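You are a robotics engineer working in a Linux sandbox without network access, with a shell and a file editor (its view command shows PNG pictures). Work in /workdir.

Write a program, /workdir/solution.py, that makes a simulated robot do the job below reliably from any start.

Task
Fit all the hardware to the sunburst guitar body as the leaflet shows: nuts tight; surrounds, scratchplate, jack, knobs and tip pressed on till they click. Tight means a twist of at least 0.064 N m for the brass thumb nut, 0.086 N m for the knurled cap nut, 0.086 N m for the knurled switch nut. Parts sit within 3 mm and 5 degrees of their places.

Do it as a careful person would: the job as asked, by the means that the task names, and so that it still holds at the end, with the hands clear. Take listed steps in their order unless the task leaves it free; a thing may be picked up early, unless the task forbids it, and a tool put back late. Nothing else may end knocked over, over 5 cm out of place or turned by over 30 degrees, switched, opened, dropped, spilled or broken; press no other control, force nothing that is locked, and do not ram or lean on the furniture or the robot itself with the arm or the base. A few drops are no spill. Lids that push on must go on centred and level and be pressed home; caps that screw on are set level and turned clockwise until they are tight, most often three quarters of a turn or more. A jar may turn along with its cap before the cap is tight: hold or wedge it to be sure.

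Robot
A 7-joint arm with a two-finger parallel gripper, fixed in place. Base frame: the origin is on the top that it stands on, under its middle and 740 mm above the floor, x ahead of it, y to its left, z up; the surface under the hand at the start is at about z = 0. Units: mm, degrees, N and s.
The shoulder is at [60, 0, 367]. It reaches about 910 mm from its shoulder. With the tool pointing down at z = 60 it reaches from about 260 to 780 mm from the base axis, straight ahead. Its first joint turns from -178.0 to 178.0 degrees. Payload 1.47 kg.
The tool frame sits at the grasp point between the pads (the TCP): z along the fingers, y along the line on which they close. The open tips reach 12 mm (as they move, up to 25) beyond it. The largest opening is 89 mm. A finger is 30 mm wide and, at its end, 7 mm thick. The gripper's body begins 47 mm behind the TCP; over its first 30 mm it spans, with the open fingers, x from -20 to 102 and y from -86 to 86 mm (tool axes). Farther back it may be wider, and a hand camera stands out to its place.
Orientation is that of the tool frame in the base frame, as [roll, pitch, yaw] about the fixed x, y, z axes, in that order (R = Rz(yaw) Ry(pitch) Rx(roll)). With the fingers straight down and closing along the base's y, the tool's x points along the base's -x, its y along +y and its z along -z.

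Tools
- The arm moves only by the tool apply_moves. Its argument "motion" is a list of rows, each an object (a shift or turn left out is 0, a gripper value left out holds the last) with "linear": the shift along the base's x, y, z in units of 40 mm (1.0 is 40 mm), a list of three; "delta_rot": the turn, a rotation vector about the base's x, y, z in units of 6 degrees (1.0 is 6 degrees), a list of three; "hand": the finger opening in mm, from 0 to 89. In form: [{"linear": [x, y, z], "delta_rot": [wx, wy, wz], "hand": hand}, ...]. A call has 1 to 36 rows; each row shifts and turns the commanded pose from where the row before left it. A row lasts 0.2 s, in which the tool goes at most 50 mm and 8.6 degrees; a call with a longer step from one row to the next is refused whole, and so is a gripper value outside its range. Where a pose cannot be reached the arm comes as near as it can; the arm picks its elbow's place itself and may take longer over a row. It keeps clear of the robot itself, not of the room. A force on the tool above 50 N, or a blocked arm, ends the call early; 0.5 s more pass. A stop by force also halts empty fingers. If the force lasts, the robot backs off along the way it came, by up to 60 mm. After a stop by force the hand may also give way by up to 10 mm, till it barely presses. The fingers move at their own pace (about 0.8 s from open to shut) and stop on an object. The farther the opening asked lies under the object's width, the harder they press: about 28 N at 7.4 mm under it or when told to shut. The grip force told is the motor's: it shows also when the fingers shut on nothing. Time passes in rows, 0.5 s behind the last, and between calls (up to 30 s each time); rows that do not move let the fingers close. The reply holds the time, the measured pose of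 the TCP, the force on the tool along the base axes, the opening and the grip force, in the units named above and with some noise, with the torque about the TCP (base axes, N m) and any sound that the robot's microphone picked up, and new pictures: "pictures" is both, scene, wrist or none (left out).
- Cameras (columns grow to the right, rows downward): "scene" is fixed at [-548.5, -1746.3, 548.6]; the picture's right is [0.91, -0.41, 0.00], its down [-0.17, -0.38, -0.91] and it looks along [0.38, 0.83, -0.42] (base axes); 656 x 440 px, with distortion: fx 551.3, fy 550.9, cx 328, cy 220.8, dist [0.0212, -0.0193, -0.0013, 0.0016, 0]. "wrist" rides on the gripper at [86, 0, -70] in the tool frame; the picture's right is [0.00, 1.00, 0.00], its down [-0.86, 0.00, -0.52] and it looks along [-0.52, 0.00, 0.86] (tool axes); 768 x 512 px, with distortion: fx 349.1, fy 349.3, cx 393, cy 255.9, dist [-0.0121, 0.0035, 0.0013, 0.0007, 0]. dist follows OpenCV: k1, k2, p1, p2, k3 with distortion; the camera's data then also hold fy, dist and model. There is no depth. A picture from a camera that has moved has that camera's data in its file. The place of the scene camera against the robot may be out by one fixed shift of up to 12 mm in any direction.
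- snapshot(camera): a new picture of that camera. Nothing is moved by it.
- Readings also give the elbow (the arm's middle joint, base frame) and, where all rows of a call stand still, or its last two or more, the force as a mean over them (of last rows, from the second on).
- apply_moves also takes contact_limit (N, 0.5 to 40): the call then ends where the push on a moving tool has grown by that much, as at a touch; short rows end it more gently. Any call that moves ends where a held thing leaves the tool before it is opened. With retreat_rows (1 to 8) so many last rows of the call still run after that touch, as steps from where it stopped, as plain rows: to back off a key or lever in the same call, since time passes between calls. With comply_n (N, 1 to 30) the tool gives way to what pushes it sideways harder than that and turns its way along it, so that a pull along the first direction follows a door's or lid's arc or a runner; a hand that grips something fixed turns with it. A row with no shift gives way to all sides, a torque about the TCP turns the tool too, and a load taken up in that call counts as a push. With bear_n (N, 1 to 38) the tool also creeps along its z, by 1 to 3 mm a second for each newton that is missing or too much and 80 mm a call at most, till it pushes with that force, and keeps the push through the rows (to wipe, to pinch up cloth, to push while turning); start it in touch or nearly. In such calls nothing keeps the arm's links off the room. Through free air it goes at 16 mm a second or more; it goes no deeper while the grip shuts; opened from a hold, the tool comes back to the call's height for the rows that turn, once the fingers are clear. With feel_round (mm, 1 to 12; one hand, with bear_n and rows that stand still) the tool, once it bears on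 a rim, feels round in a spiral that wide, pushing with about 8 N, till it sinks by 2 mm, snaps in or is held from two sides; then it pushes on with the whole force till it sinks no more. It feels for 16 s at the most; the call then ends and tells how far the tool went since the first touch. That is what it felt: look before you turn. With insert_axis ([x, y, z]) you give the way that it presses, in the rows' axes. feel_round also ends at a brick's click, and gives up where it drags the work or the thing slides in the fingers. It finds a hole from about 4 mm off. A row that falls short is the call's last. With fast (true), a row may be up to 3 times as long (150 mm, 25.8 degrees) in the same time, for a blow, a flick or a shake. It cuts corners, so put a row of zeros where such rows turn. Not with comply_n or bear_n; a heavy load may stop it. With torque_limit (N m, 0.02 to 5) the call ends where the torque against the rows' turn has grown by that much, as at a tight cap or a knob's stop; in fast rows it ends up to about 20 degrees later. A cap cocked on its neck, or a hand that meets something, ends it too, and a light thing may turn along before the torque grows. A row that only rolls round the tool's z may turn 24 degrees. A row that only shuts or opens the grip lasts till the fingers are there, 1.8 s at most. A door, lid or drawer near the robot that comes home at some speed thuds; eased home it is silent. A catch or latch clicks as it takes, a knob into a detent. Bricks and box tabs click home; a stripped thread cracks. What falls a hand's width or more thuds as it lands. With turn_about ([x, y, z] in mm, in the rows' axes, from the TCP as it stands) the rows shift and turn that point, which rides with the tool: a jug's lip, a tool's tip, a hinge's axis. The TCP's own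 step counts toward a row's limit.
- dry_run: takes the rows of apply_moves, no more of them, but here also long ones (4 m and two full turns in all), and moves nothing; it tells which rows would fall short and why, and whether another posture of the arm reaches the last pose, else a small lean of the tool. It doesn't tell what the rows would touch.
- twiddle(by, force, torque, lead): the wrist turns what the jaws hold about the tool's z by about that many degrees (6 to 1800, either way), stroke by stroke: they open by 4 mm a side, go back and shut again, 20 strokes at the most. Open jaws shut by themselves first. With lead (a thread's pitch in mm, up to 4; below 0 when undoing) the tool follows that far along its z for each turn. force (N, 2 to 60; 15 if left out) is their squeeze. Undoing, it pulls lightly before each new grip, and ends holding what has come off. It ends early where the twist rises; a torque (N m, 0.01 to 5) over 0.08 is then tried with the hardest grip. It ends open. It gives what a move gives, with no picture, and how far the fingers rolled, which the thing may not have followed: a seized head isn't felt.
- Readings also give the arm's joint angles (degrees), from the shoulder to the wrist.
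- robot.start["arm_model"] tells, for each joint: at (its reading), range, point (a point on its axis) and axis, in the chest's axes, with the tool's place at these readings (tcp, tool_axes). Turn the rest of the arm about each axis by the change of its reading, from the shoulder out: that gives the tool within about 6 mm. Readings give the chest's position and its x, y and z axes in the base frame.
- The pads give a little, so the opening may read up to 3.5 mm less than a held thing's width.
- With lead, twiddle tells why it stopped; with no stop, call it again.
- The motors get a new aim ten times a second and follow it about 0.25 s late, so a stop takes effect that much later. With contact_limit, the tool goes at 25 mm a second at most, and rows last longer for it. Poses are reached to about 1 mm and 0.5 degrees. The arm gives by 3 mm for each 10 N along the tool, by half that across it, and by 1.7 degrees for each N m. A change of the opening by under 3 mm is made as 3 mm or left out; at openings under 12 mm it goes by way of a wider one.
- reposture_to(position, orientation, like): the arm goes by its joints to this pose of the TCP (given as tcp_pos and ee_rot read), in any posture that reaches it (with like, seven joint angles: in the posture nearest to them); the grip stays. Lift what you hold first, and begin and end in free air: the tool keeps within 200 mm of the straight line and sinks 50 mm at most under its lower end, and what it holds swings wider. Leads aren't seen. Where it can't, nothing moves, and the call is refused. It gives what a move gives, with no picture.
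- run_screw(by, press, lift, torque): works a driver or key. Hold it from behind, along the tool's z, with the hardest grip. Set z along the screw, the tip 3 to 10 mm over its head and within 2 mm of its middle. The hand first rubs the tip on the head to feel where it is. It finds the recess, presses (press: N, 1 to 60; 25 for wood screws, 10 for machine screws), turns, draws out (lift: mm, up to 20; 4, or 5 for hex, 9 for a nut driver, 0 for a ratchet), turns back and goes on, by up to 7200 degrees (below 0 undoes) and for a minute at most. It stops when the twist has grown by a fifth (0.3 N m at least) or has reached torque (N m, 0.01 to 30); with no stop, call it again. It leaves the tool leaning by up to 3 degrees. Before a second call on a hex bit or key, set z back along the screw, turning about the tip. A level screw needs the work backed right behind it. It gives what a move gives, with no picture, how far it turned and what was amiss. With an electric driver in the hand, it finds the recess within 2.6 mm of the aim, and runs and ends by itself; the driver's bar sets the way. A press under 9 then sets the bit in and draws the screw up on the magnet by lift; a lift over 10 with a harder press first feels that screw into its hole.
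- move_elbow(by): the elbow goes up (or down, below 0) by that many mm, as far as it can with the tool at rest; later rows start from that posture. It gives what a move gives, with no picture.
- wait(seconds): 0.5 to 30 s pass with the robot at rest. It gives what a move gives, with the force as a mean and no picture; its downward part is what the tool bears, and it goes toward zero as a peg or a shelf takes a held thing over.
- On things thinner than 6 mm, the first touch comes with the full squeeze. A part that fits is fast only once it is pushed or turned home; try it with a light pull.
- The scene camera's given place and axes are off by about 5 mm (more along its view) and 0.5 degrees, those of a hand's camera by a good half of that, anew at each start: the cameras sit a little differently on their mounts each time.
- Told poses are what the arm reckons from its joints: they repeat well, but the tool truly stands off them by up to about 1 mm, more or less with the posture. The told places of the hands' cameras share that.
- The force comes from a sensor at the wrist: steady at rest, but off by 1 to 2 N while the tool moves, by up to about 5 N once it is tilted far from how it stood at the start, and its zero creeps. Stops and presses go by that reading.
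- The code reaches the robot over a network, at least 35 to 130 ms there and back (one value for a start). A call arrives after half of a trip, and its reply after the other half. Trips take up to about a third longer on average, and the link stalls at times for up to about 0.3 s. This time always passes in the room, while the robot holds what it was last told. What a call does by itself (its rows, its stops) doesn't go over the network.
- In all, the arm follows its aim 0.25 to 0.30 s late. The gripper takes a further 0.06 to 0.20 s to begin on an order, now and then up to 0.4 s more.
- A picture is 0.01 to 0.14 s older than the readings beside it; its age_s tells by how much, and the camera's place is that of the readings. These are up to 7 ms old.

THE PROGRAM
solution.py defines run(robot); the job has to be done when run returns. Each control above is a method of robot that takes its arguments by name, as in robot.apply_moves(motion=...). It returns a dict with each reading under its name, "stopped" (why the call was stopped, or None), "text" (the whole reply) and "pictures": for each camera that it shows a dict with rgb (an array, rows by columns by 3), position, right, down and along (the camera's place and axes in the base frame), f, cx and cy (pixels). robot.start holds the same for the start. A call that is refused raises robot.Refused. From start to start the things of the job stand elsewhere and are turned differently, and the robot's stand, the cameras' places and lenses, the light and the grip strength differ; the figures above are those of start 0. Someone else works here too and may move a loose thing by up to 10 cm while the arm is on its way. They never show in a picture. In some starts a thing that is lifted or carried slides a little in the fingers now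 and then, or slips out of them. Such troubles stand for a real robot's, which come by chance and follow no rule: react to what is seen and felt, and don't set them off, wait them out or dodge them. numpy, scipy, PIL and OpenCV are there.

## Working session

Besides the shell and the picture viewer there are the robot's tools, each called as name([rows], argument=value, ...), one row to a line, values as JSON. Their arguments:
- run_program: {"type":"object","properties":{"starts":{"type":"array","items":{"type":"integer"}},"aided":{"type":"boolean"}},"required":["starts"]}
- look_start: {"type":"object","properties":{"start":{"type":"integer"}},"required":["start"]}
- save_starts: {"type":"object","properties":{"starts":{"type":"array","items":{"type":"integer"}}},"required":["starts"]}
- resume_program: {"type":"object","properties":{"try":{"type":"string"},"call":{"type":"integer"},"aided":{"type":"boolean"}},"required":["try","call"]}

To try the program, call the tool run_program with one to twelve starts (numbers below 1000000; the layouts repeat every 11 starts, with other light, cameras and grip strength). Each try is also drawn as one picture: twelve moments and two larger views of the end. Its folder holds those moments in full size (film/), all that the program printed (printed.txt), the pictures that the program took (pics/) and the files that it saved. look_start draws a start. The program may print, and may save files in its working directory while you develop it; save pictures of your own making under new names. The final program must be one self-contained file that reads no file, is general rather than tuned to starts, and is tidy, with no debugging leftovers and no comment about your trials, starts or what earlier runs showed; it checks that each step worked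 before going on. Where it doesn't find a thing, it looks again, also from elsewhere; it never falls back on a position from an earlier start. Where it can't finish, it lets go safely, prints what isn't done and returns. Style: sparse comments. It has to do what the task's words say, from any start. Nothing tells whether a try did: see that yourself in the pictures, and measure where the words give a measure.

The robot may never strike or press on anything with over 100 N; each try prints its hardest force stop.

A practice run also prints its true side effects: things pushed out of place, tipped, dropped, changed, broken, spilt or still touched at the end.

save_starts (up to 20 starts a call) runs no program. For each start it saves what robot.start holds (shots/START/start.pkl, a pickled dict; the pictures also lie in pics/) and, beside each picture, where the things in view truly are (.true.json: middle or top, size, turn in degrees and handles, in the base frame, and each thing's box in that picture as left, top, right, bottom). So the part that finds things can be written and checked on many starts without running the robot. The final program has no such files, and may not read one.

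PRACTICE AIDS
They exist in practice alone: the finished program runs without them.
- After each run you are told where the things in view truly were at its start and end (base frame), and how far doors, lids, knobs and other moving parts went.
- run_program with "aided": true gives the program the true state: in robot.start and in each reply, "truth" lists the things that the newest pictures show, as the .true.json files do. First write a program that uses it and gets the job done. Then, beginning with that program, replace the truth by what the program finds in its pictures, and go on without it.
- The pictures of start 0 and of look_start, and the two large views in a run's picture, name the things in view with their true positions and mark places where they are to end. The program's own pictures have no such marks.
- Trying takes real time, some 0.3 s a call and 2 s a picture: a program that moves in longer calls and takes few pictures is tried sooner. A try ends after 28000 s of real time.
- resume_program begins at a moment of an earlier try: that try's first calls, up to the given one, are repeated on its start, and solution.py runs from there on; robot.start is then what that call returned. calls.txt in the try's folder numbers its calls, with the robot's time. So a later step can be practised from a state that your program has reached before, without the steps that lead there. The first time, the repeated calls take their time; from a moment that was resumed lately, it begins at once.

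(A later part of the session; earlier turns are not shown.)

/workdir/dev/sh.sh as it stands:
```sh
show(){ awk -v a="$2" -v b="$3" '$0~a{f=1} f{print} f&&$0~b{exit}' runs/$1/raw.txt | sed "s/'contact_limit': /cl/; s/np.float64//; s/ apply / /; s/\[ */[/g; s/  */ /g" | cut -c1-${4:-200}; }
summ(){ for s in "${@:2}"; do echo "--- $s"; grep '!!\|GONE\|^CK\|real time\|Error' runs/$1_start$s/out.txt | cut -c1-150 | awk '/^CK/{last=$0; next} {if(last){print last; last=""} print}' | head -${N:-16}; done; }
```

```bash
cd /workdir; . dev/sh.sh; grep -B2 -A3 'did not slide' runs/034_start{37,38,43}/out.txt | grep 'spot_guitar\|drag' | cut -c6-120; show 034_start38 't177[5-9]' 't1797' 200 | grep -v 'pictures\|repos'; show 034_start43 't15[01][0-9]' 't1528' 200 | grep -v 'pictures\|repos'; grep -h 'above 50\|over 50\|force on the tool r\|force on the tool w' runs/034_*/raw.txt | cut -c1-250; grep -m1 -B3 'stops so far' runs/034_start38/raw.txt | cut -c1-260;  grep -m1 -B3 'stops so far' runs/034_start42/raw.txt | cut -c1-260
```

```text
034_start37/out.txt-  spot_guitar [-7.6 -1.5 45. ] 0.1
034_start37/out.txt:  !! drag t1389 v94: the guitar did not slide
034_start37/out.txt-  spot_guitar [-7.6 -1.6 45. ] 0.1
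034_start37/out.txt-  spot_guitar [-102.3   -3.    45. ] 0.0
034_start38/out.txt-  spot_guitar [-7.9 -0.7 45. ] 0.5
034_start38/out.txt:  !! drag t1806 v145: the guitar did not slide
034_start38/out.txt-  spot_guitar [-8.  -0.9 45. ] 0.5
034_start38/out.txt-  spot_guitar [-85.8  -1.8  45. ] 1.3
034_start38/out.txt:  !! drag t1857 v150: the guitar did not slide
034_start38/out.txt-  spot_guitar [-85.8  -2.1  45. ] 1.3
034_start43/out.txt-  spot_guitar [-7.6 -2.8 45. ] -0.0
034_start43/out.txt:  !! drag t1537 v94: the guitar did not slide
034_start43/out.txt-  spot_guitar [-7.8 -2.6 45. ] -0.0
034_start43/out.txt-  spot_guitar [-15.5  -3.7  45. ] -0.0
034_start43/out.txt:  !! drag t1705 v113: the guitar did not slide
034_start43/out.txt-  spot_guitar [-15.6  -4.   45. ] -0.0
034_start43/out.txt-  spot_guitar [-51.7  -5.2  45. ] -0.4
618 t1775 21 [0. 0. -16.8] {cl(26.7)} -> [-158.1 -52.6 31.6] [-179.9 0.2 105.6] F [0.1 -0.1 2.7] Mz -0.02 w 0.0 heard: snap ; stopped in row 15: the force on the tool passed its limit at 50 N (the rea
619 t1778 12 [0. 0. 56.4] {cl8} -> [-157.7 -53. 88. ] [-179.8 0.1 105.6] F [-0.4 0.7 0.2] Mz -0.02 w 0.0 [93 8 5 145 -1 27 -7]
## press clicks 3 stages [(4, 11.9, 2), (16, 12.0, 2), (27, 7.3, 3)]
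## gap v142 0.5 
## CK n=11 t=1778.8 call=620 real=2184 cpu=143
## == battery
621 t1783 1 30.0 -> [-157.7 -53.3 87.9] [-179.8 0.1 105.7] F [-0.3 0.6 0.2] Mz -0.02 w 30.0 [93 8 5 145 -1 27 -6]
624 t1789 10 [-0.1 -0.2 -46.5] {cl6.0} -> [-89.7 0.9 38.1] [179.8 -0.4 45.8] F [-0.3 0.5 0.4] Mz 0.0 w 30.0 [84 16 2 147 -3 17 42]
625 t1790 4 [-0.8 -0.4 -7.6] {cl4.0} -> [-90.3 -0.7 30.6] [-179.8 0. 45.8] F [-0.1 0.6 0.2] Mz -0.01 w 30.0 [83 17 2 147 -2 16 42]
626 t1792 1 0.0 -> [-89.3 -0.7 30.8] [-179.9 0. 44.9] F [1.8 -1.3 1.2] Mz -0.13 w 18.1 [83 17 2 147 -2 16 42]
627 t1793 24 [-85.9 83.8 0. ] {cl36} -> [-98.2 -0.9 29.6] [179.2 0.6 44.9] F [-9.1 9.3 -0.5] Mz 0.0 w 18.1 stopped in row 5: CONTACT [84 18 2 145 -3 18 44]
628 t1795 1 30.0 -> [-98.3 -0.9 29.5] [179.3 0.6 44.8] F [-0.3 0.6 0.1] Mz 0.0 w 30.4 [84 18 2 145 -3 18 44]
629 t1798 12 [0. 0. 56.] {cl15.0} -> [-83. -0.3 86.9] [178.7 0.6 44.5] F [-0.3 0.5 0.1] Mz -0.01 w 30.4 [84 7 2 146 -2 28 43]
630 t1800 1 89.0 -> [-83. -0.3 86.8] [178.7 0.6 44.5] F [-0.2 0.5 0.1] Mz -0.01 w 88.8 [84 7 2 146 -2 28 43]
## spot_guitar [-7.9 -0.7 45. ] 0.5
## !! drag t1806 v145: the guitar did not slide
635 t1812 1 89.0 -> [-36.7 5.2 158.8] [-180. -11. 122.8] F [-0.2 0.6 0.1] Mz 0.01 w 88.8 [77 -14 0 156 16 30 -58]
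## spot_guitar [-8. -0.9 45. ] 0.5
## == battery
640 t1828 1 30.0 -> [-37.7 4.5 158.9] [180. -11.2 123. ] F [-0.1 0.6 -0.1] Mz 0.01 w 30.4 [77 -14 1 156 16 30 -59]
643 t1835 10 [1.9 0.2 -45.8] {cl6.0} -> [-89.4 -0.1 39.6] [-179.8 -0.1 46. ] F [-0.2 0.4 0.3] Mz 0.0 w 30.4 [85 16 1 146 -1 18 41]
644 t1837 5 [-0.4 0.5 -9.1] {cl4.0} -> [-89.4 0.3 30.4] [-179.9 -0.1 46. ] F [-0.2 0.5 0.1] Mz 0.0 w 30.4 [85 18 1 146 -1 16 42]
645 t1838 1 0.0 -> [-89.7 0.4 30.6] [-179.8 -0.1 45.4] F [-1.2 0.8 0.1] Mz -0.38 w 18.3 [85 18 1 146 -1 16 42]
646 t1843 23 [-80. 77. 0.] {cl36} -> [-168.9 -1.6 26.9] [179.1 0.3 45.7] F [-8.9 10.1 -0.2] Mz 0.02 w 18.1 stopped in row 20: CONTACT [93 25 2 134 -3 22 51]
647 t1844 1 30.0 -> [-168.9 -1.6 26.8] [179.1 0.3 45.7] F [-0.4 0.5 0.1] Mz 0.0 w 30.4 [93 25 2 134 -3 22 51]
648 t1848 12 [0. 0. 58.7] {cl15.0} -> [-81.8 -1. 85.4] [178.5 0.4 45.3] F [-0.3 0.4 0.1] Mz -0.01 w 30.4 [92 15 2 135 -2 32 51]
649 t1849 1 89.0 -> [-82.1 -0.9 86.1] [178.5 0.4 45.2] F [-0.3 0.3 0. ] Mz -0.01 w 88.8 [92 15 2 135 -2 32 51]
## spot_guitar [-85.8 -1.8 45. ] 1.3
## !! drag t1857 v150: the guitar did not slide
654 t1863 1 89.0 -> [-37.8 3. 159.3] [179.9 -11.2 132.8] F [-0.1 0.6 0. ] Mz 0.01 w 88.8 [95 -5 -8 148 14 30 -58]
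## spot_guitar [-85.8 -2.1 45. ] 1.3
## == battery
659 t1877 1 89.0 -> [-38. 1.1 158.8] [-180. -11. 132.8] F [0. 0.6 0.1] Mz 0.01 w 88.8 [90 -5 -2 148 15 30 -58]
## inspect v155 battery [303.4 187. 8.5] t0 s0.39 [true-est [-1.2 2.7 0.5] t0]
670 t1898 1 35.0 -> [405.1 186.3 34.2] [-180. -11.2 163.7] F [-0.2 0.4 0.3] Mz 0.01 w 34.9 [24 36 2 110 9 43 -146]
674 t1908 10 [0.2 0. -46. ] {cl6.0} -> [391.9 179.7 0.2] [179.8 -0.2 -45.8] F [-0.4 0.4 0.1] Mz -0.01 w 34.9 [30 36 -1 120 1 24 74]
675 t1909 5 [0.8 0.2 -9.4] {cl4.0} -> [392.6 180.9 -9.5] [179.8 -0.2 -45.8] F [-0.2 0.6 0.3] Mz -0.01 w 34.9 [30 38 -1 120 1 23 74]
676 t1911 1 18.0 -> [392.5 180.2 -9.6] [180. 0. -45.7] F [-0.2 0.4 0.4] Mz -0.01 w 26.0 [29 37 -1 120 1 23 74]
677 t1914 12 [0. 0. 55.4] {cl8} -> [392.7 180.2 45.4] [180. 0. -45.7] F [-0.3 0.7 0. ] Mz 0.0 w 26.0 [30 29 -1 122 1 29 74]
## take battery lean 0>0 roll -74 bite 5.0 w26.0 miss [-0.2 0. -0.3]
## aim v157 held [-0.2 -0.6 36. ] t0.2 s0.55 [true-est [0.1 2.4 0. ] t1] body [-87. -3.4] 1.29 s0.54
681 t1922 9 [-1.7 0.6 -44.4] {cl8} -> [77.1 -68.2 52.2] [-180. 0.2 136.7] F [-0.5 0.5 -0.3] Mz 0.0 w 26.0 [80 -1 3 168 0 13 -54]
## aim v158 held [-0.4 -1.1 36.2] t0.2 s0.63 [true-est [-0.1 2.8 0.5] t1] body [-86.4 -2.9] 1.28 s0.53
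683 t1924 3 [1.1 -0. -11. ] {cl6} -> [77.6 -68.1 40.8] [-180. 0.2 136.7] F [-0.3 0.5 -0.3] Mz 0.01 w 26.0 [79 3 2 168 -1 10 -53]
684 t1926 8 [-0.1 0.3 -14.1] {cl4.0} -> [77.7 -68.3 27.1] [179.8 0.7 136.7] F [0. -0.6 1.8] Mz 0.0 w 26.0 [81 7 0 167 -6 6 -50]
## insert off [0.3 -0.3 6.9] F[0. -0.6 1.8] clicks 3
685 t1928 1 30.0 -> [77.8 -68.3 27. ] [179.8 0.7 136.7] F [-0.3 0.5 0.3] Mz 0.0 w 30.0 [81 7 0 167 -6 6 -50]
686 t1931 14 [0. 0. 69.3] {cl8} -> [77.6 -68.2 97.2] [179.9 0.6 136.7] F [-0.4 0.3 -0.1] Mz 0.0 w 30.0 [81 -14 2 168 0 26 -54]
687 t1933 1 0.0 -> [77.5 -67.9 97.2] [179.8 0.6 136.7] F [-0.2 0.5 0.2] Mz -0.01 w 0.0 [81 -13 2 168 0 26 -54]
689 t1937 8 [-0.1 -0.2 -39.7] {cl6.0} -> [77.8 -69.1 40.5] [179.9 0.1 76.8] F [-0.3 0.4 0.5] Mz 0.01 w 0.0 [76 3 6 168 -2 10 7]
690 t1940 10 [0.2 -0. -18.2] {cl4.0} -> [77.9 -68.6 24.5] [-179.8 -0.1 76.8] F [-0.2 0.3 1.1] Mz 0.0 w 0.0 stopped in row 10: CONTACT [79 8 2 167 -2 5 6]
691 t1943 12 [0. 0. 55.8] {cl8} -> [77.9 -69.5 79.3] [-179.7 -0.1 76.9] F [-0.1 0.5 0.2] Mz -0.01 w 0.0 [78 -9 5 168 3 20 3]
## press clicks 3 stages [(4, 0.2, 3)]
## gap v159 1.4 [true-est [0.4 3. 0.5] t0]
## CK n=12 t=1943.8 call=692 real=2359 cpu=172
## == scratchplate
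693 t1949 1 30.0 -> [78.5 -69.1 79.2] [-179.7 -0.1 76.9] F [0. 0.6 0.2] Mz 0.0 w 30.0 [78 -9 5 168 3 20 3]
696 t1955 10 [3.8 1. -46.3] {cl6.0} -> [-89. 0.5 39.5] [179.7 0.1 47.3] F [0. 0.6 0.6] Mz 0.0 w 30.0 [92 23 2 135 -3 23 49]
697 t1956 5 [-1.1 0.3 -9. ] {cl4.0} -> [-90.4 0.1 30.2] [-179.6 0.1 46.8] F [-0.1 0.4 0.3] Mz 0.0 w 30.0 [92 24 3 135 -2 21 49]
698 t1958 1 0.0 -> [-89.7 0.1 30.1] [-179.7 0.1 46.2] F [0.8 -0.5 0.3] Mz -0.38 w 18.3 [92 24 3 135 -2 21 50]
699 t1960 7 [-23.7 22.1 0. ] {cl36} -> [-114.2 1. 29.9] [179. 0.4 46.3] F [10.7 -10.9 6.1] Mz 0.06 w 18.1 [94 27 2 129 -3 25 53]
700 t1961 2 [-5.8 5.4 0. ] {cl36} -> [-124.7 0.5 29.9] [179.3 0.4 46.5] F [7. -6.9 3.4] Mz -0.05 w 18.1 [95 28 2 128 -3 25 53]
701 t1962 1 [4.2 -3.3 -0.2] -> [-124.5 0.4 29.9] [179.7 0.2 46.6] F [2. -2.3 2.2] Mz -0.13 w 18.1 [95 27 3 128 -3 24 53]
702 t1963 1 30.0 -> [-126.1 0.4 30.5] [-179.5 0.1 47.1] F [-0.2 0.6 0.4] Mz 0.0 w 30.4 [94 27 3 129 -3 24 52]
703 t1966 11 [0. 0. 55.] {cl15.0} -> [-89.6 0.5 85.5] [-179.5 0.1 47.1] F [-0.1 0.3 0.3] Mz 0.0 w 30.4 [93 19 4 129 -2 32 52]
704 t1967 1 89.0 -> [-89.8 0.6 85.6] [-179.5 0.1 47.1] F [-0.1 0.3 0.3] Mz 0.0 w 88.8 [93 19 4 129 -2 32 52]
## spot_guitar [-120.3 -1.3 45. ] 2.0
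## drag -32 True dragged -122.2
709 t1979 1 89.0 -> [-39.3 0. 159.5] [179.9 -11.2 136.4] F [0.2 0.7 0.3] Mz 0.02 w 88.8 [83 -1 8 143 16 31 -58]
## inspect v165 scratchplate [423.4 118. 6.3] t0 s0.55 [true-est [1.2 2.5 0.7] t0]
717 t1992 1 49.4 -> [549.4 97.7 32.4] [-180. -1.1 72.5] F [-0.2 0.4 0.3] Mz 0.01 w 48.9 [10 29 2 125 0 25 -61]
720 t1999 10 [0.9 0.3 -45.8] {cl6.0} -> [512.5 109. -5.3] [179.9 -0.1 -47.9] F [-0.5 0.1 0.6] Mz 0.01 w 48.9 [18 34 -1 125 2 21 63]
721 t2001 5 [-0.2 -0.1 -8.9] {cl4.0} -> [512. 108.3 -14.2] [180. -0.1 -47.4] F [-0.1 0.5 0.4] Mz 0.01 w 48.9 [18 36 -1 125 2 19 63]
722 t2002 1 32.4 -> [512.2 108.5 -13.9] [180. -0.1 -47.4] F [-0.1 0.7 0.7] Mz 0.01 w 40.0 [18 36 -1 125 2 19 63]
723 t2005 11 [0. 0. 54.7] {cl8} -> [512.1 108.8 40.6] [180. -0.1 -47.4] F [-0.3 0.4 -0.1] Mz 0.0 w 40.0 [18 27 -2 127 2 26 63]
## take scratchplate lean 0>0 roll -64 bite 5.5 w40.0 miss [0.4 0. -0. ]
## aim v167 held [36.2 3.6 30.4] t0.1 s0.27 [true-est [-1.3 0.9 -1.3] t0] body [-121.2 -1.2] 2.18 s0.49
727 t2013 13 [-1.7 0.5 -64. ] {cl8} -> [44.8 -70.4 46.3] [-180. -0.1 -43. ] F [-0.2 0.3 -0.2] Mz 0.01 w 40.0 [90 7 2 159 -1 14 136]
## aim v168 held [36.3 3.6 30.2] t0.2 s0.49 [true-est [-1. 1.1 -1.5] t0] body [-121.2 -0.8] 2.21 s0.52
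729 t2015 3 [0.5 2.1 -11.3] {cl6} -> [42.8 -68.7 35.4] [179.9 -0.1 -44.3] F [-0.1 0.3 0.3] Mz 0.01 w 40.0 [90 10 2 158 -2 12 137]
730 t2017 6 [0.5 -0.8 -10.9] {cl4.0} -> [43.6 -69. 27.8] [179.9 0. -44.4] F [-2.8 0.9 0.5] Mz -0.08 w 40.0 stopped in row 6: CONTACT [90 12 2 158 -1 10 137]
731 t2022 3 {'bear_n': 8, 'feel_round': 4, 'insert_axis': [0, 0, -1]} -> [43.5 -68.8 25.9] [-180. -0.5 -45. ] F [-1.5 -0.7 2.7] Mz -0.01 w 40.0 the tool went since the first touch: [0.4, -0.2, -0.7] ;
## insert off [-0.2 0.3 2.4] F[-1.9 -1.2 7.9] clicks 3
732 t2024 1 49.4 -> [43.5 -68.8 24.6] [-180. -0.5 -45.1] F [-0.2 0.2 0.3] Mz 0.01 w 48.9 [91 12 0 158 -2 10 139]
733 t2028 18 [0. 0. 85.7] {cl8} -> [44. -68.5 112.5] [-180. -0.4 -45. ] F [-0.1 0.2 0.1] Mz 0.0 w 48.9 [90 -8 2 158 0 30 137]
734 t2029 1 0.0 -> [44.1 -68.7 112.1] [179.9 -0.4 -45. ] F [-0.1 0.2 0.2] Mz 0.0 w 0.0 [90 -8 2 158 0 30 137]
736 t2035 9 [-0.1 0.6 -44.5] {cl6.0} -> [92.4 -68.7 41.9] [179.6 0.3 77.7] F [-0.1 0.5 0.3] Mz 0.01 w 0.0 [89 4 -4 165 0 11 8]
737 t2038 8 [0.3 -0.6 -14.4] {cl4.0} -> [93. -68.7 30.6] [179.9 0. 77.9] F [-0.1 0.4 1.3] Mz 0.01 w 0.0 stopped in row 8: CONTACT [88 7 -3 165 2 8 5]
738 t2040 16 [0. 0. -12.4] {cl(14.7)} -> [92.7 -68.7 30.5] [179.9 0. 77.9] F [-0.1 0. 2.5] Mz 0.01 w 0.0 stopped in row 8: CONTACT [88 8 -3 164 2 8 5]
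739 t2043 21 [0. 0. -16.8] {cl(24.5)} -> [92.9 -69.3 29.2] [179.9 0.1 77.9] F [0.1 -0.7 3.1] Mz 0.01 w 0.0 heard: snap ; stopped in row 13: CONTACT [88 8 -2 165 2 8 5]
740 t2046 12 [0. 0. 56.3] {cl8} -> [92.6 -69.3 85.2] [-180. 0. 77.9] F [-0.2 0.4 0. ] Mz 0.0 w 0.0 [87 -8 -3 166 -1 22 8]
## press clicks 4 stages [(4, 6.3, 3), (15, 6.2, 3), (24, 4.9, 4)]
## gap v169 0.7 [true-est [-0.5 2.5 0.1] t0]
## CK n=13 t=2047.3 call=741 real=2483 cpu=182
## == washer
742 t2049 1 89.0 -> [93.4 -66.9 84.9] [-180. 0. 77.9] F [-0.1 0.4 0. ] Mz 0.0 w 88.8 [87 -8 -3 166 -1 22 8]
## inspect v172 washer [418.1 7.7 15.3] t15 s0.54 [true-est [1.8 1.8 -0.3] t14]
749 t2062 1 40.6 -> [539.8 -11.4 42. ] [-179.9 -1.3 64.8] F [-0.1 0.2 0.2] Mz 0.01 w 40.5 [2 17 2 145 2 18 -62]
752 t2067 10 [-0.2 0.8 -46.7] {cl6.0} -> [539.3 -11.4 -0.7] [179.9 -5.1 44. ] F [-0.1 0.3 -0.1] Mz 0.02 w 40.5 [0 25 5 146 12 6 -52]
753 t2068 4 [-0.4 -0.6 -7.8] {cl4.0} -> [539.1 -12. -8.3] [179.9 -5.1 44. ] F [0. 0.3 0. ] Mz 0.01 w 40.5 [0 26 5 145 12 4 -52]
754 t2070 1 23.6 -> [539.3 -11.8 -8.1] [-179.7 -4.8 44. ] F [-0.4 0.2 0.2] Mz 0.0 w 32.1 [0 26 5 145 12 5 -52]
755 t2073 11 [0. 0. 54.6] {cl8} -> [539.5 -12.3 47.4] [-179.7 -4.8 44. ] F [-0.3 0.3 -0.3] Mz 0.0 w 32.1 [1 15 3 147 10 14 -50]
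## take washer lean 5>2 roll 40 bite 4.8 w32.1 miss [-0.2 0. 0.1]
757 t2077 10 [-0.3 0. -45.9] {cl5} -> [635. 67.9 -9.9] [-179.9 -2. 92.7] F [-0.1 0.4 0.2] Mz 0.01 w 32.1 [0 40 2 115 2 25 -92]
758 t2079 7 [0.4 -0.3 -12.2] {cl3} -> [635.7 68.3 -19.9] [-179.9 -2. 92.7] F [0. 0.4 0.3] Mz 0.01 w 32.1 stopped in row 7: CONTACT [0 41 2 114 2 24 -92]
759 t2081 1 49.6 -> [635.7 68.4 -19.8] [-179.9 -2. 93.2] F [-0.1 0.2 0.1] Mz 0.01 w 49.6 [0 41 2 114 2 24 -93]
760 t2084 12 [0. 0. 55.7] {cl15.0} -> [635.9 68.3 35.6] [-179.9 -2. 93.1] F [0. 0.2 0.2] Mz 0.01 w 49.6 [0 33 2 116 1 30 -92]
## lay [510.2 90.3 3.6] t12
761 t2085 1 89.0 -> [635.9 68.4 35.6] [-179.9 -2. 93.1] F [-0.1 0.2 0.1] Mz 0.01 w 88.3 [0 33 2 116 1 30 -92]
## inspect v176 washer [509.2 90. 1.2] t0 s0.61 [true-est [2.1 2. -0.2] t0]
768 t2098 1 40.6 -> [635.6 66.7 29.6] [180. -1.2 62.8] F [-0.1 0.2 0.1] Mz 0.01 w 40.5 [1 34 1 117 1 28 -61]
771 t2104 10 [-0.3 -0.2 -46.2] {cl6.0} -> [639.4 73. -8.3] [-180. -11.9 0. ] F [-0.3 0. 0. ] Mz 0.02 w 40.5 [4 38 -1 124 -1 6 4]
772 t2106 6 [0.3 -0.4 -10.4] {cl4.0} -> [640.4 73.6 -18.5] [179.9 -12.3 0. ] F [-0.4 0.2 0. ] Mz -0.01 w 40.5 [4 40 -1 124 -1 4 4]
773 t2107 1 23.6 -> [641.1 74.1 -16.7] [180. -12.4 0. ] F [0.5 0.4 3.2] Mz 0.0 w 23.7 [4 40 -1 124 -1 4 4]
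774 t2108 1 40.6 -> [640.3 73.1 -17.8] [180. -12.4 0. ] F [-0.6 0.1 0.7] Mz 0.01 w 40.7 [4 40 -1 124 -1 4 4]
775 t2111 12 [0. 0. 55.6] {cl8} -> [640.4 73.6 36.6] [180. -12.5 0. ] F [-0.3 0.3 -0.1] Mz -0.01 w 40.7 [4 31 -1 126 -1 10 4]
## !! take t2111 v177: the fingers missed the washer
776 t2113 1 89.0 -> [640.5 73.7 36.6] [180. -12.5 0. ] F [-0.3 0.3 -0.2] Mz -0.01 w 88.8 [4 31 -1 126 -1 10 4]
## spot_guitar [-120.5 -1.6 45. ] 2.0
## == washer
782 t2127 1 89.0 -> [-39.5 -1.7 159. ] [-179.9 -11.2 136.7] F [0. 0.5 0.1] Mz 0.01 w 88.8 [66 -1 25 143 16 31 -59]
## inspect v182 washer [505. 98.7 1.2] t0 s0.58 [true-est [2.8 2.5 -0.2] t0]
790 t2140 1 40.6 -> [633.5 66.7 27. ] [180. -1.1 62.8] F [-0.2 0.5 0.2] Mz 0.0 w 40.7 [0 34 2 118 0 28 -61]
793 t2146 10 [0.4 -0.4 -46.3] {cl6.0} -> [633.8 82.9 -7.6] [-180. -12. -0.1] F [-0.5 0.3 -0.1] Mz 0.0 w 40.7 [5 38 -1 123 -2 6 6]
794 t2148 6 [0.8 -0.3 -11.1] {cl4.0} -> [634.6 83.7 -19. ] [-179.9 -12. -0.1] F [-0.3 0.1 0. ] Mz 0.01 w 40.7 [5 40 -1 122 -2 5 6]
795 t2150 1 23.6 -> [634.7 83.7 -19. ] [-180. -12. -0.1] F [-0.3 0.2 0.1] Mz 0.0 w 30.4 [5 40 -1 122 -2 5 6]
796 t2153 12 [0. 0. 56.8] {cl8} -> [634.3 82.8 36.5] [-179.9 -12. -0.1] F [-0.8 0.3 0. ] Mz -0.01 w 30.4 [4 31 -1 125 -2 12 6]
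## take washer lean 12>0 roll -4 bite 1.6 w30.4 miss [-0.1 0. -1.8]
## aim v184 held [-13.1 -0.3 23.8] t0.1 s0.62 [true-est [-0.8 3.2 0.5] t0] body [-120.5 -3.8] 1.85 s0.52
800 t2160 10 [-0.9 -1.1 -47.3] {cl8} -> [145.3 86.3 53.9] [180. -12. 62.4] F [-0.2 0.4 -0.1] Mz -0.01 w 30.4 [65 14 -1 153 -7 2 9]
## aim v185 held [-12.6 -0.7 24.1] t0.0 s0.63 [true-est [-0.4 3.1 0. ] t0] body [-120.4 -3.7] 1.92 s0.59
802 t2162 3 [0.5 -1.3 -11.8] {cl6} -> [147.3 85.7 42.1] [180. -11.9 62.4] F [0. 0.4 -0.1] Mz 0.0 w 30.4 [65 16 -1 152 -7 -1 9]
803 t2164 7 [-0.7 0. -12.9] {cl4.0} -> [146.4 85.3 29.8] [-180. -12. 62.9] F [-0.1 0.4 -0.2] Mz -0.01 w 30.4 [66 19 -2 152 -8 -3 9]
## insert off [-0.3 0.1 3.6] F[-0.1 0.4 -0.2] clicks 4
804 t2165 1 40.6 -> [146.4 85.3 29.8] [-180. -12. 62.9] F [-0.2 0.4 -0.3] Mz 0.0 w 40.0 [66 19 -2 152 -8 -3 9]
805 t2169 15 [0. 0. 71.] {cl8} -> [146.6 84.8 100. ] [-179.9 -12. 62.8] F [0.2 0.9 0. ] Mz -0.01 w 40.0 [61 4 4 154 -3 11 5]
## gap v186 -0.4 [true-est [-0.9 3.3 -0.2] t0]
## CK n=14 t=2169.7 call=806 real=2586 cpu=191
< truncated lines 156-728 >
...0] body [1.7 -7.4] -0.22 s0.51
848 t2501 3 [0.1 0.4 -10.9] {cl6} -> [-88. -80.5 49.5] [179.9 -0.2 44.2] F [1.4 -0.5 0.3] Mz 0.04 w 24.4 [38 20 60 153 -48 24 98]
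849 t2503 10 [0. 0.3 -19. ] {cl4.0} -> [-88.2 -80.4 33. ] [-179.8 0.2 44.2] F [1.6 -0.1 0.7] Mz 0.04 w 24.4 stopped in row 10: CONTACT [45 23 52 152 -54 22 102]
## insert off [0.1 -0.1 1. ] F[1.6 -0.1 0.7] clicks 4
850 t2504 1 33.6 -> [-88.2 -80.5 33. ] [-179.8 0.2 44.2] F [1.8 0. 0.4] Mz 0.04 w 33.6 [45 23 52 152 -54 22 102]
851 t2507 11 [0. 0. 54.2] {cl8} -> [-88.1 -80. 87. ] [-179.8 0.2 44.2] F [1.5 0.2 0.2] Mz 0.03 w 33.6 [14 16 87 155 -34 28 88]
852 t2509 1 0.0 -> [-88.1 -80.2 86.9] [-179.8 0.2 44.2] F [1.5 0.1 0.3] Mz 0.03 w 0.0 [14 16 87 155 -34 28 88]
854 t2514 10 [-0.3 -0.2 -46.1] {cl6.0} -> [-87.7 -80.1 51.4] [-179.9 -0.2 104.2] F [1.3 -0.2 0.6] Mz 0.05 w 0.0 [37 20 61 153 -47 24 37]
855 t2516 6 [-0.1 0.3 -11.8] {cl4.0} -> [-88.1 -80.2 44.3] [-179.9 -0.2 104.2] F [1.6 -0.5 1.7] Mz 0.04 w 0.0 stopped in row 6: CONTACT [40 21 57 153 -50 23 39]
856 t2518 16 [0. 0. -12.4] {cl(14.3)} -> [-87.9 -80.1 43.5] [-179.9 -0.2 104.2] F [1.6 -0.2 0.4] Mz 0.03 w 0.0 heard: snap ; stopped in row 7: CONTACT [41 21 57 153 -50 23 39]
857 t2520 11 [0. 0. 54.1] {cl8} -> [-87.5 -80. 97.9] [-179.9 -0.2 104.2] F [1.3 -0.4 0.3] Mz 0.04 w 0.0 [6 18 95 155 -35 31 28]
## press clicks 5 stages [(4, 20.0, 4), (14, 19.2, 5)]
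## gap v176 0.0 [true-est [315.5 69. -43.8] t87]
## CK n=16 t=2521.4 call=858 real=3023 cpu=153
## == gold knob
859 t2524 1 89.0 -> [-87.8 -80.4 97.7] [180. -0.2 104.5] F [1.6 -0.1 0.6] Mz 0.04 w 88.5 [7 18 95 155 -35 31 28]
## untwist [62.2 -1.7 -24.6 171.8 24.8 16. 33.2]
## inspect v181 gold knob [229.3 -20.2 12.8] t85 s0.57 [true-est [0.4 0.9 -0.8] t87]
937 t2609 1 33.6 -> [248.9 -7.9 35.7] [179.9 18.6 -35. ] F [0.5 0. 0.4] Mz 0.05 w 33.6 [-4 2 32 167 39 25 25]
940 t2616 15 [-19.7 -15.6 -46.3] {cl6.0} -> [228.2 -11.3 -4.7] [-179.8 5. -36.8] F [1.3 0.1 0.7] Mz 0.04 w 33.6 [59 16 -4 164 88 6 3]
941 t2618 5 [-0.3 -0.5 -8.7] {cl4.0} -> [228.2 -12.2 -13.6] [-179.8 4.3 -36.3] F [1.1 -0.2 0.3] Mz 0.04 w 33.6 [59 19 -4 161 98 6 -6]
942 t2619 1 16.6 -> [228.2 -12.1 -12.5] [-179.8 4.3 -36.3] F [0.9 -0.1 0.1] Mz 0.04 w 24.9 [59 19 -4 161 97 6 -5]
943 t2624 18 [19.2 16. 54.1] {cl8} -> [230.5 12.6 41.1] [-179.8 4.2 -36.4] F [1.4 -0.2 0.4] Mz 0.04 w 24.9 [68 -1 -26 172 20 10 58]
## take gold knob lean -5>-5 roll -77 bite 6.0 w24.9 miss [0.1 0. -0.2]
945 t2630 10 [0.2 0.2 -45.4] {cl5} -> [485.5 180.3 -3.6] [-179.9 4.6 100.7] F [1.7 -0.2 0.3] Mz 0.01 w 24.9 [12 36 -1 121 -10 24 -80]
946 t2632 7 [0.2 0.3 -13. ] {cl3} -> [485.3 180.6 -13.5] [-179.9 4.6 100.8] F [1.5 -0.3 1. ] Mz 0.02 w 24.9 stopped in row 7: CONTACT [12 38 -1 120 -10 23 -79]
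947 t2634 1 42.6 -> [485.3 180.5 -13.6] [-179.9 4.6 100.8] F [1.7 -0.3 0.6] Mz 0.02 w 42.8 [12 38 -1 120 -10 23 -79]
948 t2637 11 [0. 0. 55.] {cl15.0} -> [485.6 180.5 41.8] [-180. 4.6 100.7] F [1.5 0.2 0.5] Mz 0.0 w 42.8 [11 29 0 122 -10 29 -80]
## lay [489.9 170. 12.9] t85
949 t2638 1 89.0 -> [485.5 180.4 41.8] [-179.9 4.6 100.7] F [1.3 0.2 0.2] Mz 0.01 w 88.8 [11 29 0 122 -10 29 -80]
## inspect v187 gold knob [491.4 169.5 12.6] t88 s0.44 [true-est [-0.1 -0.1 -0.6] t90]
960 t2662 1 33.6 -> [469.8 191.9 35. ] [179.8 18.7 100.2] F [2.1 -0.8 -0.2] Mz -0.07 w 33.6 [21 32 -2 118 -30 36 -56]
964 t2670 10 [-0.4 0. -46.1] {cl6.0} -> [505.1 166.7 -10.1] [179.9 -67.9 98.2] F [0.5 2.5 1.4] Mz 0.15 w 33.6 [-14 61 -2 92 61 82 -156]
965 t2672 5 [0.1 -0.5 -9.2] {cl4.0} -> [505.9 166. -19.1] [180. -67.9 98.5] F [0.5 2.1 1.4] Mz 0.15 w 33.6 [-14 63 -2 90 60 82 -156]
966 t2674 1 16.6 -> [505.8 166.1 -19.3] [180. -67.9 98.5] F [0.4 1.9 1.5] Mz 0.15 w 24.9 [-14 63 -2 90 60 82 -156]
967 t2677 12 [0. 0. 55.] {cl8} -> [505.7 165.5 35.2] [180. -67.8 98.5] F [0.7 1.9 1.1] Mz 0.18 w 24.9 [-14 54 -2 96 60 83 -153]
## take gold knob lean 68>-20 roll 89 bite 6.1 w24.9 miss [0. 0. 0.6]
970 t2684 10 [-0.3 0. -46.3] {cl5} -> [476. 186.6 -6.1] [179.9 19.9 100.5] F [2.1 -0.6 -0.3] Mz -0.07 w 24.9 [21 38 -4 117 -34 32 -53]
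971 t2686 6 [0.3 -0.2 -11.9] {cl3} -> [475.8 186.9 -12.7] [179.9 19.9 100.5] F [1.9 -1. 0.2] Mz -0.05 w 24.9 stopped in row 6: CONTACT [21 40 -4 116 -34 32 -52]
972 t2687 1 42.6 -> [475.8 186.8 -12.8] [179.9 19.9 100.5] F [2. -1.1 -0.1] Mz -0.05 w 42.8 [21 40 -4 116 -34 32 -52]
973 t2690 11 [0. 0. 52.8] {cl15.0} -> [476.2 186.7 39.9] [-179.7 20.4 100.6] F [2.1 -0.9 -0.6] Mz -0.07 w 42.8 [20 32 -3 118 -32 38 -56]
## lay [489.4 170.3 9.7] t0
974 t2692 1 89.0 -> [476.2 186.6 39.6] [-179.7 20.4 100.6] F [2.2 -0.8 -0.7] Mz -0.08 w 88.8 [20 32 -3 118 -32 38 -56]
## inspect v191 gold knob [489.5 169.6 7.5] t0 s0.57 [true-est [0.4 1.2 0.5] t0]
981 t2705 1 33.6 -> [487.2 178.4 35.8] [179.7 -1.1 70.6] F [1.8 -0.2 0.6] Mz 0.04 w 33.6 [8 30 2 123 0 26 -61]
984 t2711 10 [-0.3 -0.2 -45.6] {cl6.0} -> [486.5 179.9 -6.8] [-179.9 0.3 14.9] F [1.9 0. 0.4] Mz 0.03 w 33.6 [10 37 0 121 0 23 -4]
985 t2712 5 [-0.6 -0.3 -9.3] {cl4.0} -> [486.5 178.4 -16.7] [-179.9 -0.1 14.9] F [1.5 -0.4 0.5] Mz 0.04 w 33.6 [10 38 0 121 0 21 -5]
986 t2714 1 16.6 -> [486. 179. -16.6] [-179.9 -0.1 15.4] F [1.6 -0.1 0.3] Mz 0.04 w 24.9 [10 38 0 121 0 21 -5]
987 t2717 12 [0. 0. 55.5] {cl8} -> [485.6 178.1 38.6] [-179.9 -0.1 15.4] F [1.6 -0.3 0.3] Mz 0.04 w 24.9 [10 29 0 123 0 28 -5]
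## take gold knob lean 0>0 roll 4 bite 10.0 w24.9 miss [0.6 0. -0.6]
## aim v193 held [0.2 0.2 28.1] t0.0 s0.53 [true-est [-1.4 0.6 -0.4] t0] body [2.4 -6.7] -0.36 s0.52
991 t2725 6 [0.3 -0.1 -27.6] {cl8} -> [-38. -88.1 59.4] [-180. 0. 104.3] F [1.9 -0.3 0.1] Mz 0.04 w 24.9 [100 -1 5 166 0 15 0]
## aim v194 held [0.6 0.2 28. ] t0.0 s0.63 [true-est [-0.7 0.7 0.2] t0] body [2.1 -6.9] -0.36 s0.50
993 t2727 3 [-0.4 -0.3 -11. ] {cl6} -> [-37.4 -88. 48.5] [-180. 0. 104.3] F [1.7 0.2 0.3] Mz 0.05 w 24.9 [99 2 5 166 -1 12 0]
994 t2730 10 [-0.5 -0.2 -18.7] {cl4.0} -> [-37.6 -88.5 32.7] [-180. 0. 104.3] F [1.3 -0.5 0.3] Mz 0.04 w 24.9 stopped in row 10: CONTACT [99 6 4 165 -3 8 2]
## insert off [-0. 0. 1.4] F[1.3 -0.5 0.3] clicks 5
995 t2731 1 33.6 -> [-37.6 -88.6 32.5] [-180. 0. 104.3] F [1.6 -0.4 0.3] Mz 0.03 w 33.6 [99 7 4 165 -3 8 2]
996 t2734 11 [0. 0. 54.7] {cl8} -> [-37.5 -88.1 87.6] [-180. 0. 104.3] F [2. -0.3 0. ] Mz 0.03 w 33.6 [99 -9 6 166 2 23 -2]
997 t2736 1 0.0 -> [-37.5 -88.1 87.5] [-180. 0. 104.3] F [1.9 -0.2 0. ] Mz 0.03 w 0.0 [99 -9 6 166 2 23 -2]
1000 t2744 10 [0.5 0.4 -45.8] {cl6.0} -> [-37.4 -87.6 51. ] [-180. 0.1 104.1] F [1.6 -0.5 0. ] Mz 0.03 w 0.0 [100 1 4 166 0 13 0]
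1001 t2746 6 [-0.7 0.1 -11.4] {cl4.0} -> [-37.8 -87.5 44.4] [-180. 0. 104.1] F [1.9 -0.5 1. ] Mz 0.03 w 0.0 stopped in row 6: CONTACT [100 3 4 165 -1 11 0]
1002 t2748 16 [0. 0. -12.4] {cl(15.0)} -> [-37.9 -87.5 44.3] [180. 0. 104.2] F [2. -0.8 2.2] Mz 0.03 w 0.0 stopped in row 8: CONTACT [100 3 4 165 -1 11 1]
1003 t2751 21 [0. 0. -16.8] {cl(24.8)} -> [-37.8 -87.5 43.1] [180. 0.1 104.2] F [2. -0.3 0.3] Mz 0.03 w 0.0 heard: snap ; stopped in row 12: CONTACT [100 4 4 165 -1 11 1]
1004 t2754 11 [0. 0. 54.5] {cl8} -> [-38. -87.6 98.5] [-180. 0. 104.1] F [1.9 -0.5 0. ] Mz 0.03 w 0.0 [100 -12 5 166 2 26 -2]
## press clicks 6 stages [(4, 20.1, 5), (15, 20.0, 5), (25, 18.8, 6)]
## gap v195 0.2 [true-est [0.1 0.6 0.2] t0]
## CK n=17 t=2755.2 call=1005 real=3267 cpu=171
## == black knob
1006 t2758 1 89.0 -> [-38. -87.5 98.2] [180. 0. 104.6] F [2. -0.1 0.1] Mz 0.03 w 88.8 [100 -11 5 166 2 26 -2]
## inspect v198 black knob [450. 102.2 7.5] t0 s0.63 [true-est [0.1 1.1 0.5] t0]
1014 t2773 1 33.6 -> [447.6 110.2 34.1] [179.9 -1.1 69.9] F [1.9 -0.1 0.3] Mz 0.04 w 33.3 [7 20 2 140 1 19 -62]
1017 t2779 10 [0.3 0.2 -46.3] {cl6.0} -> [446.9 111.7 -7.4] [-179.9 0.1 14.9] F [1.7 -0.3 0.4] Mz 0.05 w 33.3 [10 28 0 138 1 14 -6]
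1018 t2781 5 [0.3 0.2 -8.7] {cl4.0} -> [447. 113.2 -16. ] [179.6 0.1 15.4] F [1.8 -0.1 0.6] Mz 0.03 w 33.3 [11 30 -1 137 0 12 -5]
1019 t2782 1 16.6 -> [447.3 112. -15.6] [179.6 0. 15.4] F [1.6 -0.1 0.3] Mz 0.05 w 24.1 [11 30 -1 138 0 12 -5]
1020 t2785 11 [0. 0. 54.5] {cl8} -> [447.2 111.8 39.1] [179.6 0.1 15.4] F [1.9 0. 0.1] Mz 0.03 w 24.1 [11 20 -1 140 0 20 -5]
## take black knob lean 0>0 roll 5 bite 10.0 w24.1 miss [-1. 0. 0.1]
## aim v200 held [-0.2 0. 29.1] t0.2 s0.54 body [2.7 -7.4] -0.48 s0.45
1024 t2794 6 [-0.4 -0.3 -26.8] {cl8} -> [-122.3 -112.1 59.8] [179.6 -0.2 119.1] F [2. -0.1 0.2] Mz 0.05 w 24.1 [56 15 53 151 -33 23 20]
## aim v201 held [-0.1 -0. 29.1] t0.4 s0.55 body [2.8 -7.6] -0.51 s0.43
1026 t2796 3 [0.2 0.3 -10.3] {cl6} -> [-123.2 -111.9 50.2] [-179.8 0.1 119.1] F [1.7 0. 0.1] Mz 0.03 w 24.1 [58 18 49 150 -37 22 22]
1027 t2799 10 [0.7 -0.9 -19.3] {cl4.0} -> [-122.3 -111.7 33.4] [-179.8 0.1 119.2] F [1.7 -0.1 1.1] Mz 0.04 w 24.1 stopped in row 10: CONTACT [64 21 43 149 -43 20 27]
## insert off [-0.1 0.2 1. ] F[1.7 -0.1 1.1] clicks 6
1028 t2800 1 33.6 -> [-122.3 -111.7 33.4] [-179.8 0.1 119.2] F [1.7 -0.1 0.4] Mz 0.04 w 33.3 [64 21 43 149 -43 20 27]
1029 t2804 11 [0. 0. 53.8] {cl8} -> [-121.7 -111.8 87.6] [-179.8 0.1 119.2] F [2.2 -0.4 0.8] Mz 0.03 w 33.3 [42 7 70 152 -15 26 6]
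1030 t2805 1 0.0 -> [-121.4 -112. 87.6] [-179.8 0.1 119.2] F [2.1 -0.3 0.3] Mz 0.03 w 0.0 [42 7 70 152 -15 26 6]
1034 t2814 10 [-0.7 -0.4 -45.6] {cl6.0} -> [-122.7 -112. 51.5] [-179.9 0.1 104.3] F [2.1 -0.3 0.7] Mz 0.03 w 0.0 [47 23 59 149 -48 27 45]
1035 t2816 6 [0.5 -0.5 -11.9] {cl4.0} -> [-121.9 -111.9 44.3] [-179.9 0.1 104.3] F [1.6 -0.3 1.6] Mz 0.04 w 0.0 stopped in row 6: CONTACT [50 24 56 149 -50 26 46]
1036 t2818 16 [0. 0. -12.4] {cl(14.4)} -> [-121.8 -112.5 43.9] [179.9 -0.3 104. ] F [1.6 0.1 0. ] Mz 0.04 w 0.0 heard: snap ; stopped in row 7: CONTACT [50 24 56 149 -51 25 48]
1037 t2822 11 [0. 0. 53.7] {cl8} -> [-122.6 -112.8 97.6] [179.9 -0.2 104. ] F [1.8 -0.1 0.2] Mz 0.05 w 0.0 [25 17 85 151 -33 32 35]
## press clicks 7 stages [(4, 20.0, 6), (14, 19.6, 7)]
## gap v202 -0.1 
## CK n=18 t=2823.1 call=1038 real=3343 cpu=174
## == black knob
1039 t2826 1 89.0 -> [-122.3 -112.8 97.5] [179.9 -0.2 104. ] F [2. -0.2 0.3] Mz 0.05 w 88.8 [25 17 85 151 -33 32 35]
## inspect v205 black knob [308. 196.2 7.5] t0 s0.50 [true-est [0.7 0.1 0.5] t0]
1051 t2850 1 33.6 -> [314.9 215. 32.1] [-180. -11.1 167.3] F [1.3 -0.2 -0.4] Mz 0.04 w 33.9 [25 29 4 123 9 37 -147]
1056 t2861 10 [-0.5 -1. -45.6] {cl6.0} -> [303.6 205.5 -7.3] [180. 0. 30.1] F [1.7 -0.2 0.4] Mz 0.04 w 33.9 [33 31 -1 132 1 17 1]
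1057 t2863 5 [0.5 0.7 -8.8] {cl4.0} -> [302.6 206.2 -16.1] [180. 0. 30.1] F [1.9 -0.1 0.3] Mz 0.04 w 33.9 [33 33 0 131 1 16 2]
1058 t2865 1 16.6 -> [302.7 206.3 -15.9] [179.9 -0.1 29.6] F [1.6 -0.2 0.4] Mz 0.04 w 24.9 [33 33 -1 131 1 16 2]
1059 t2868 11 [0. 0. 54.8] {cl8} -> [303.5 206.1 39.2] [179.9 -0.1 29.6] F [1.8 -0.3 0.1] Mz 0.04 w 24.9 [33 23 -1 134 1 23 2]
## take black knob lean 0>0 roll -2 bite 10.0 w24.9 miss [0.2 0. 0. ]
## aim v207 held [0.3 -0. 28.9] t0.2 s0.43 body [2.6 -6.5] -0.56 s0.52
1064 t2878 13 [0.8 0.2 -61.4] {cl8} -> [-67.1 -122.2 61.3] [-179.9 -0.2 119. ] F [1.9 -0.2 0.1] Mz 0.04 w 24.9 [16 36 83 158 -68 39 41]
## aim v208 held [0.2 -0. 28.8] t0.2 s0.55 [true-est [-54.8 9.4 -29.1] t0] body [3.1 -6.6] -0.61 s0.43
1066 t2881 4 [-0.3 0.5 -12.3] {cl6} -> [-68.3 -122. 49.2] [179.8 0.4 119. ] F [1.7 -0.2 0. ] Mz 0.05 w 24.9 [21 36 77 157 -70 38 43]
1067 t2884 10 [0.3 -0.4 -18.6] {cl4.0} -> [-67.5 -122.2 33.6] [179.7 0. 119. ] F [1.4 -0.2 1. ] Mz 0.05 w 24.9 stopped in row 10: CONTACT [26 36 71 156 -75 36 46]
## insert off [0.4 -0.2 1.5] F[1.4 -0.2 1. ] clicks 7
1068 t2885 1 33.6 -> [-67.5 -122.2 33.5] [179.7 0. 119. ] F [1.8 -0.3 0.7] Mz 0.05 w 33.6 [26 36 71 156 -75 36 46]
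1069 t2889 18 [0. 0. 88.7] {cl8} -> [-67.7 -122.3 121.7] [179.7 -0.1 118.9] F [2. -0.1 -0.1] Mz 0.04 w 33.6 [0 42 105 158 -56 51 34]
1070 t2891 1 0.0 -> [-67.7 -122.2 121.6] [-179.8 -0.2 119.4] F [1.6 -0.2 -0.1] Mz 0.04 w 0.0 [0 42 105 158 -56 51 34]
1073 t2898 17 [0.3 0.7 -81. ] {cl6.0} -> [-68. -122.2 51.4] [-179.7 0.1 104. ] F [1.7 -0.5 0.2] Mz 0.05 w 0.0 [20 35 78 157 -69 36 56]
1074 t2900 6 [0.1 0.1 -11.8] {cl4.0} -> [-68. -121.6 44.3] [-179.7 0. 104. ] F [1.6 -0.2 1.9] Mz 0.04 w 0.0 stopped in row 6: CONTACT [23 35 75 157 -71 35 58]
1075 t2903 16 [0. 0. -12.4] {cl(14.1)} -> [-68.2 -122.2 43.2] [179.8 0. 104. ] F [1.8 -0.3 2. ] Mz 0.05 w 0.0 heard: snap ; stopped in row 8: CONTACT [24 34 74 156 -71 35 58]
1076 t2907 18 [0. 0. 89.4] {cl8} -> [-68. -121.6 133.2] [179.8 0. 103.9] F [1.9 -0.2 0.1] Mz 0.05 w 0.0 [-2 43 108 158 -54 53 48]
## press clicks 8 stages [(4, 20.0, 7), (14, 18.9, 8)]
## gap v209 0.1 
## CK n=19 t=2907.8 call=1077 real=3432 cpu=178
## == tip
1078 t2910 1 89.0 -> [-67.4 -121.8 132.9] [179.8 0.1 104. ] F [2. -0.2 0.2] Mz 0.04 w 88.8 [-2 43 108 158 -54 53 48]
## inspect v212 tip [442.6 0.4 18.5] t0 s0.41 [true-est [0.5 0.3 0.5] t0]
1087 t2927 1 20.6 -> [441.1 8.6 41.2] [-179.8 -1.2 60.7] F [1.8 -0.5 0.4] Mz 0.05 w 19.9 [-3 9 3 157 3 13 -63]
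1090 t2933 10 [-0.6 0. -46.1] {cl6.0} -> [439.6 11. 3.7] [180. -0.1 -0.1] F [2. -0.4 0.5] Mz 0.05 w 19.9 [2 19 0 155 2 6 0]
1091 t2935 5 [-0.3 -0.4 -8.8] {cl4.0} -> [438.7 10. -5.6] [180. -0.1 -0.1] F [2. 0. 0.5] Mz 0.05 w 19.9 [2 21 0 155 2 4 0]
1092 t2936 1 3.5999999999999996 -> [438.9 10.1 -5.4] [180. 0.1 0.1] F [1.6 -0.4 0.3] Mz 0.06 w 12.0 [2 21 0 155 2 4 0]
1093 t2939 12 [0. 0. 55.3] {cl8} -> [439.2 10. 50. ] [179.9 0.1 0.1] F [1.7 -0.1 0.1] Mz 0.05 w 12.0 [2 7 -1 157 0 16 0]
## take tip lean 0>0 roll -1 bite 9.0 w12.0 miss [1. 0. -0.5]
## aim v214 held [0.7 -0.3 29.4] t0.2 s0.28 [true-est [0.1 0.8 -0.2] t0] body [1.2 -6.8] -0.33 s0.51
1096 t2944 6 [-1.8 0.4 -29.7] {cl8} -> [148.1 76.7 69.2] [179.9 -0.2 59.2] F [2.1 -0.6 0.5] Mz 0.04 w 12.0 [54 0 2 161 0 19 -3]
## aim v215 held [0.4 0.5 29.4] t0.2 s0.39 [true-est [-0.2 0.8 -0.5] t0] body [1. -6.9] -0.42 s0.49
1098 t2947 3 [-0.1 0.5 -11. ] {cl6} -> [147.4 77.7 58.5] [179.9 -0.2 59.2] F [1.5 -0.2 0.7] Mz 0.05 w 12.0 [54 3 2 160 -1 16 -2]
1099 t2948 9 [0. -0.4 -16.6] {cl4.0} -> [148.2 77.3 52.6] [179.9 -0.2 59.2] F [2.2 -1. 0.1] Mz 0.05 w 12.0 stopped in row 5: CONTACT [54 5 2 160 -1 15 -2]
1100 t2957 3 {'bear_n': 8, 'feel_round': 4, 'insert_axis': [0, 0, -1]} -> [147.6 77.4 47.5] [179.1 -0.1 58.5] F [3.2 -1.3 0.8] Mz 0.05 w 12.0 the tool went since the first touch: [-0.3, 0.4, -2.1] ; s
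## insert off [-0. -0.1 4.1] F[1.4 -1.5 7.7] clicks 8
1101 t2958 1 0.0 -> [147.6 77.4 47.5] [179.1 -0.1 58.5] F [2.3 -0.8 0.6] Mz 0.04 w 12.0 [54 6 1 160 -5 14 2]
1102 t2964 24 {'bear_n': 13} -> [147.6 78.4 42. ] [179.3 -0.2 58.9] F [1.6 -3.7 11.2] Mz 0.06 w 11.5 heard: snap [52 8 4 160 -6 12 2]
1103 t2965 1 20.6 -> [147.7 78.3 41.9] [179.3 -0.1 58.9] F [2. -0.4 0.5] Mz 0.04 w 21.3 [52 8 4 160 -5 13 2]
1104 t2968 12 [0. 0. 57.] {cl8} -> [148. 77.3 95.1] [179.3 -0.1 58.9] F [1.6 -0.2 0.3] Mz 0.04 w 21.3 [51 -6 5 160 0 25 -2]
## gap v216 0.2 [true-est [0.4 0.6 0.5] t0]
## CK n=20 t=2969.3 call=1105 real=3549 cpu=180
1106 t2975 24 [0. 0. 119.9] {cl15.0} -> [148.4 77.7 215.4] [179.2 -0.1 58.8] F [1.9 -0.2 0.2] Mz 0.04 w 21.3 [51 -26 5 153 2 52 -4]
## real time 3553
```

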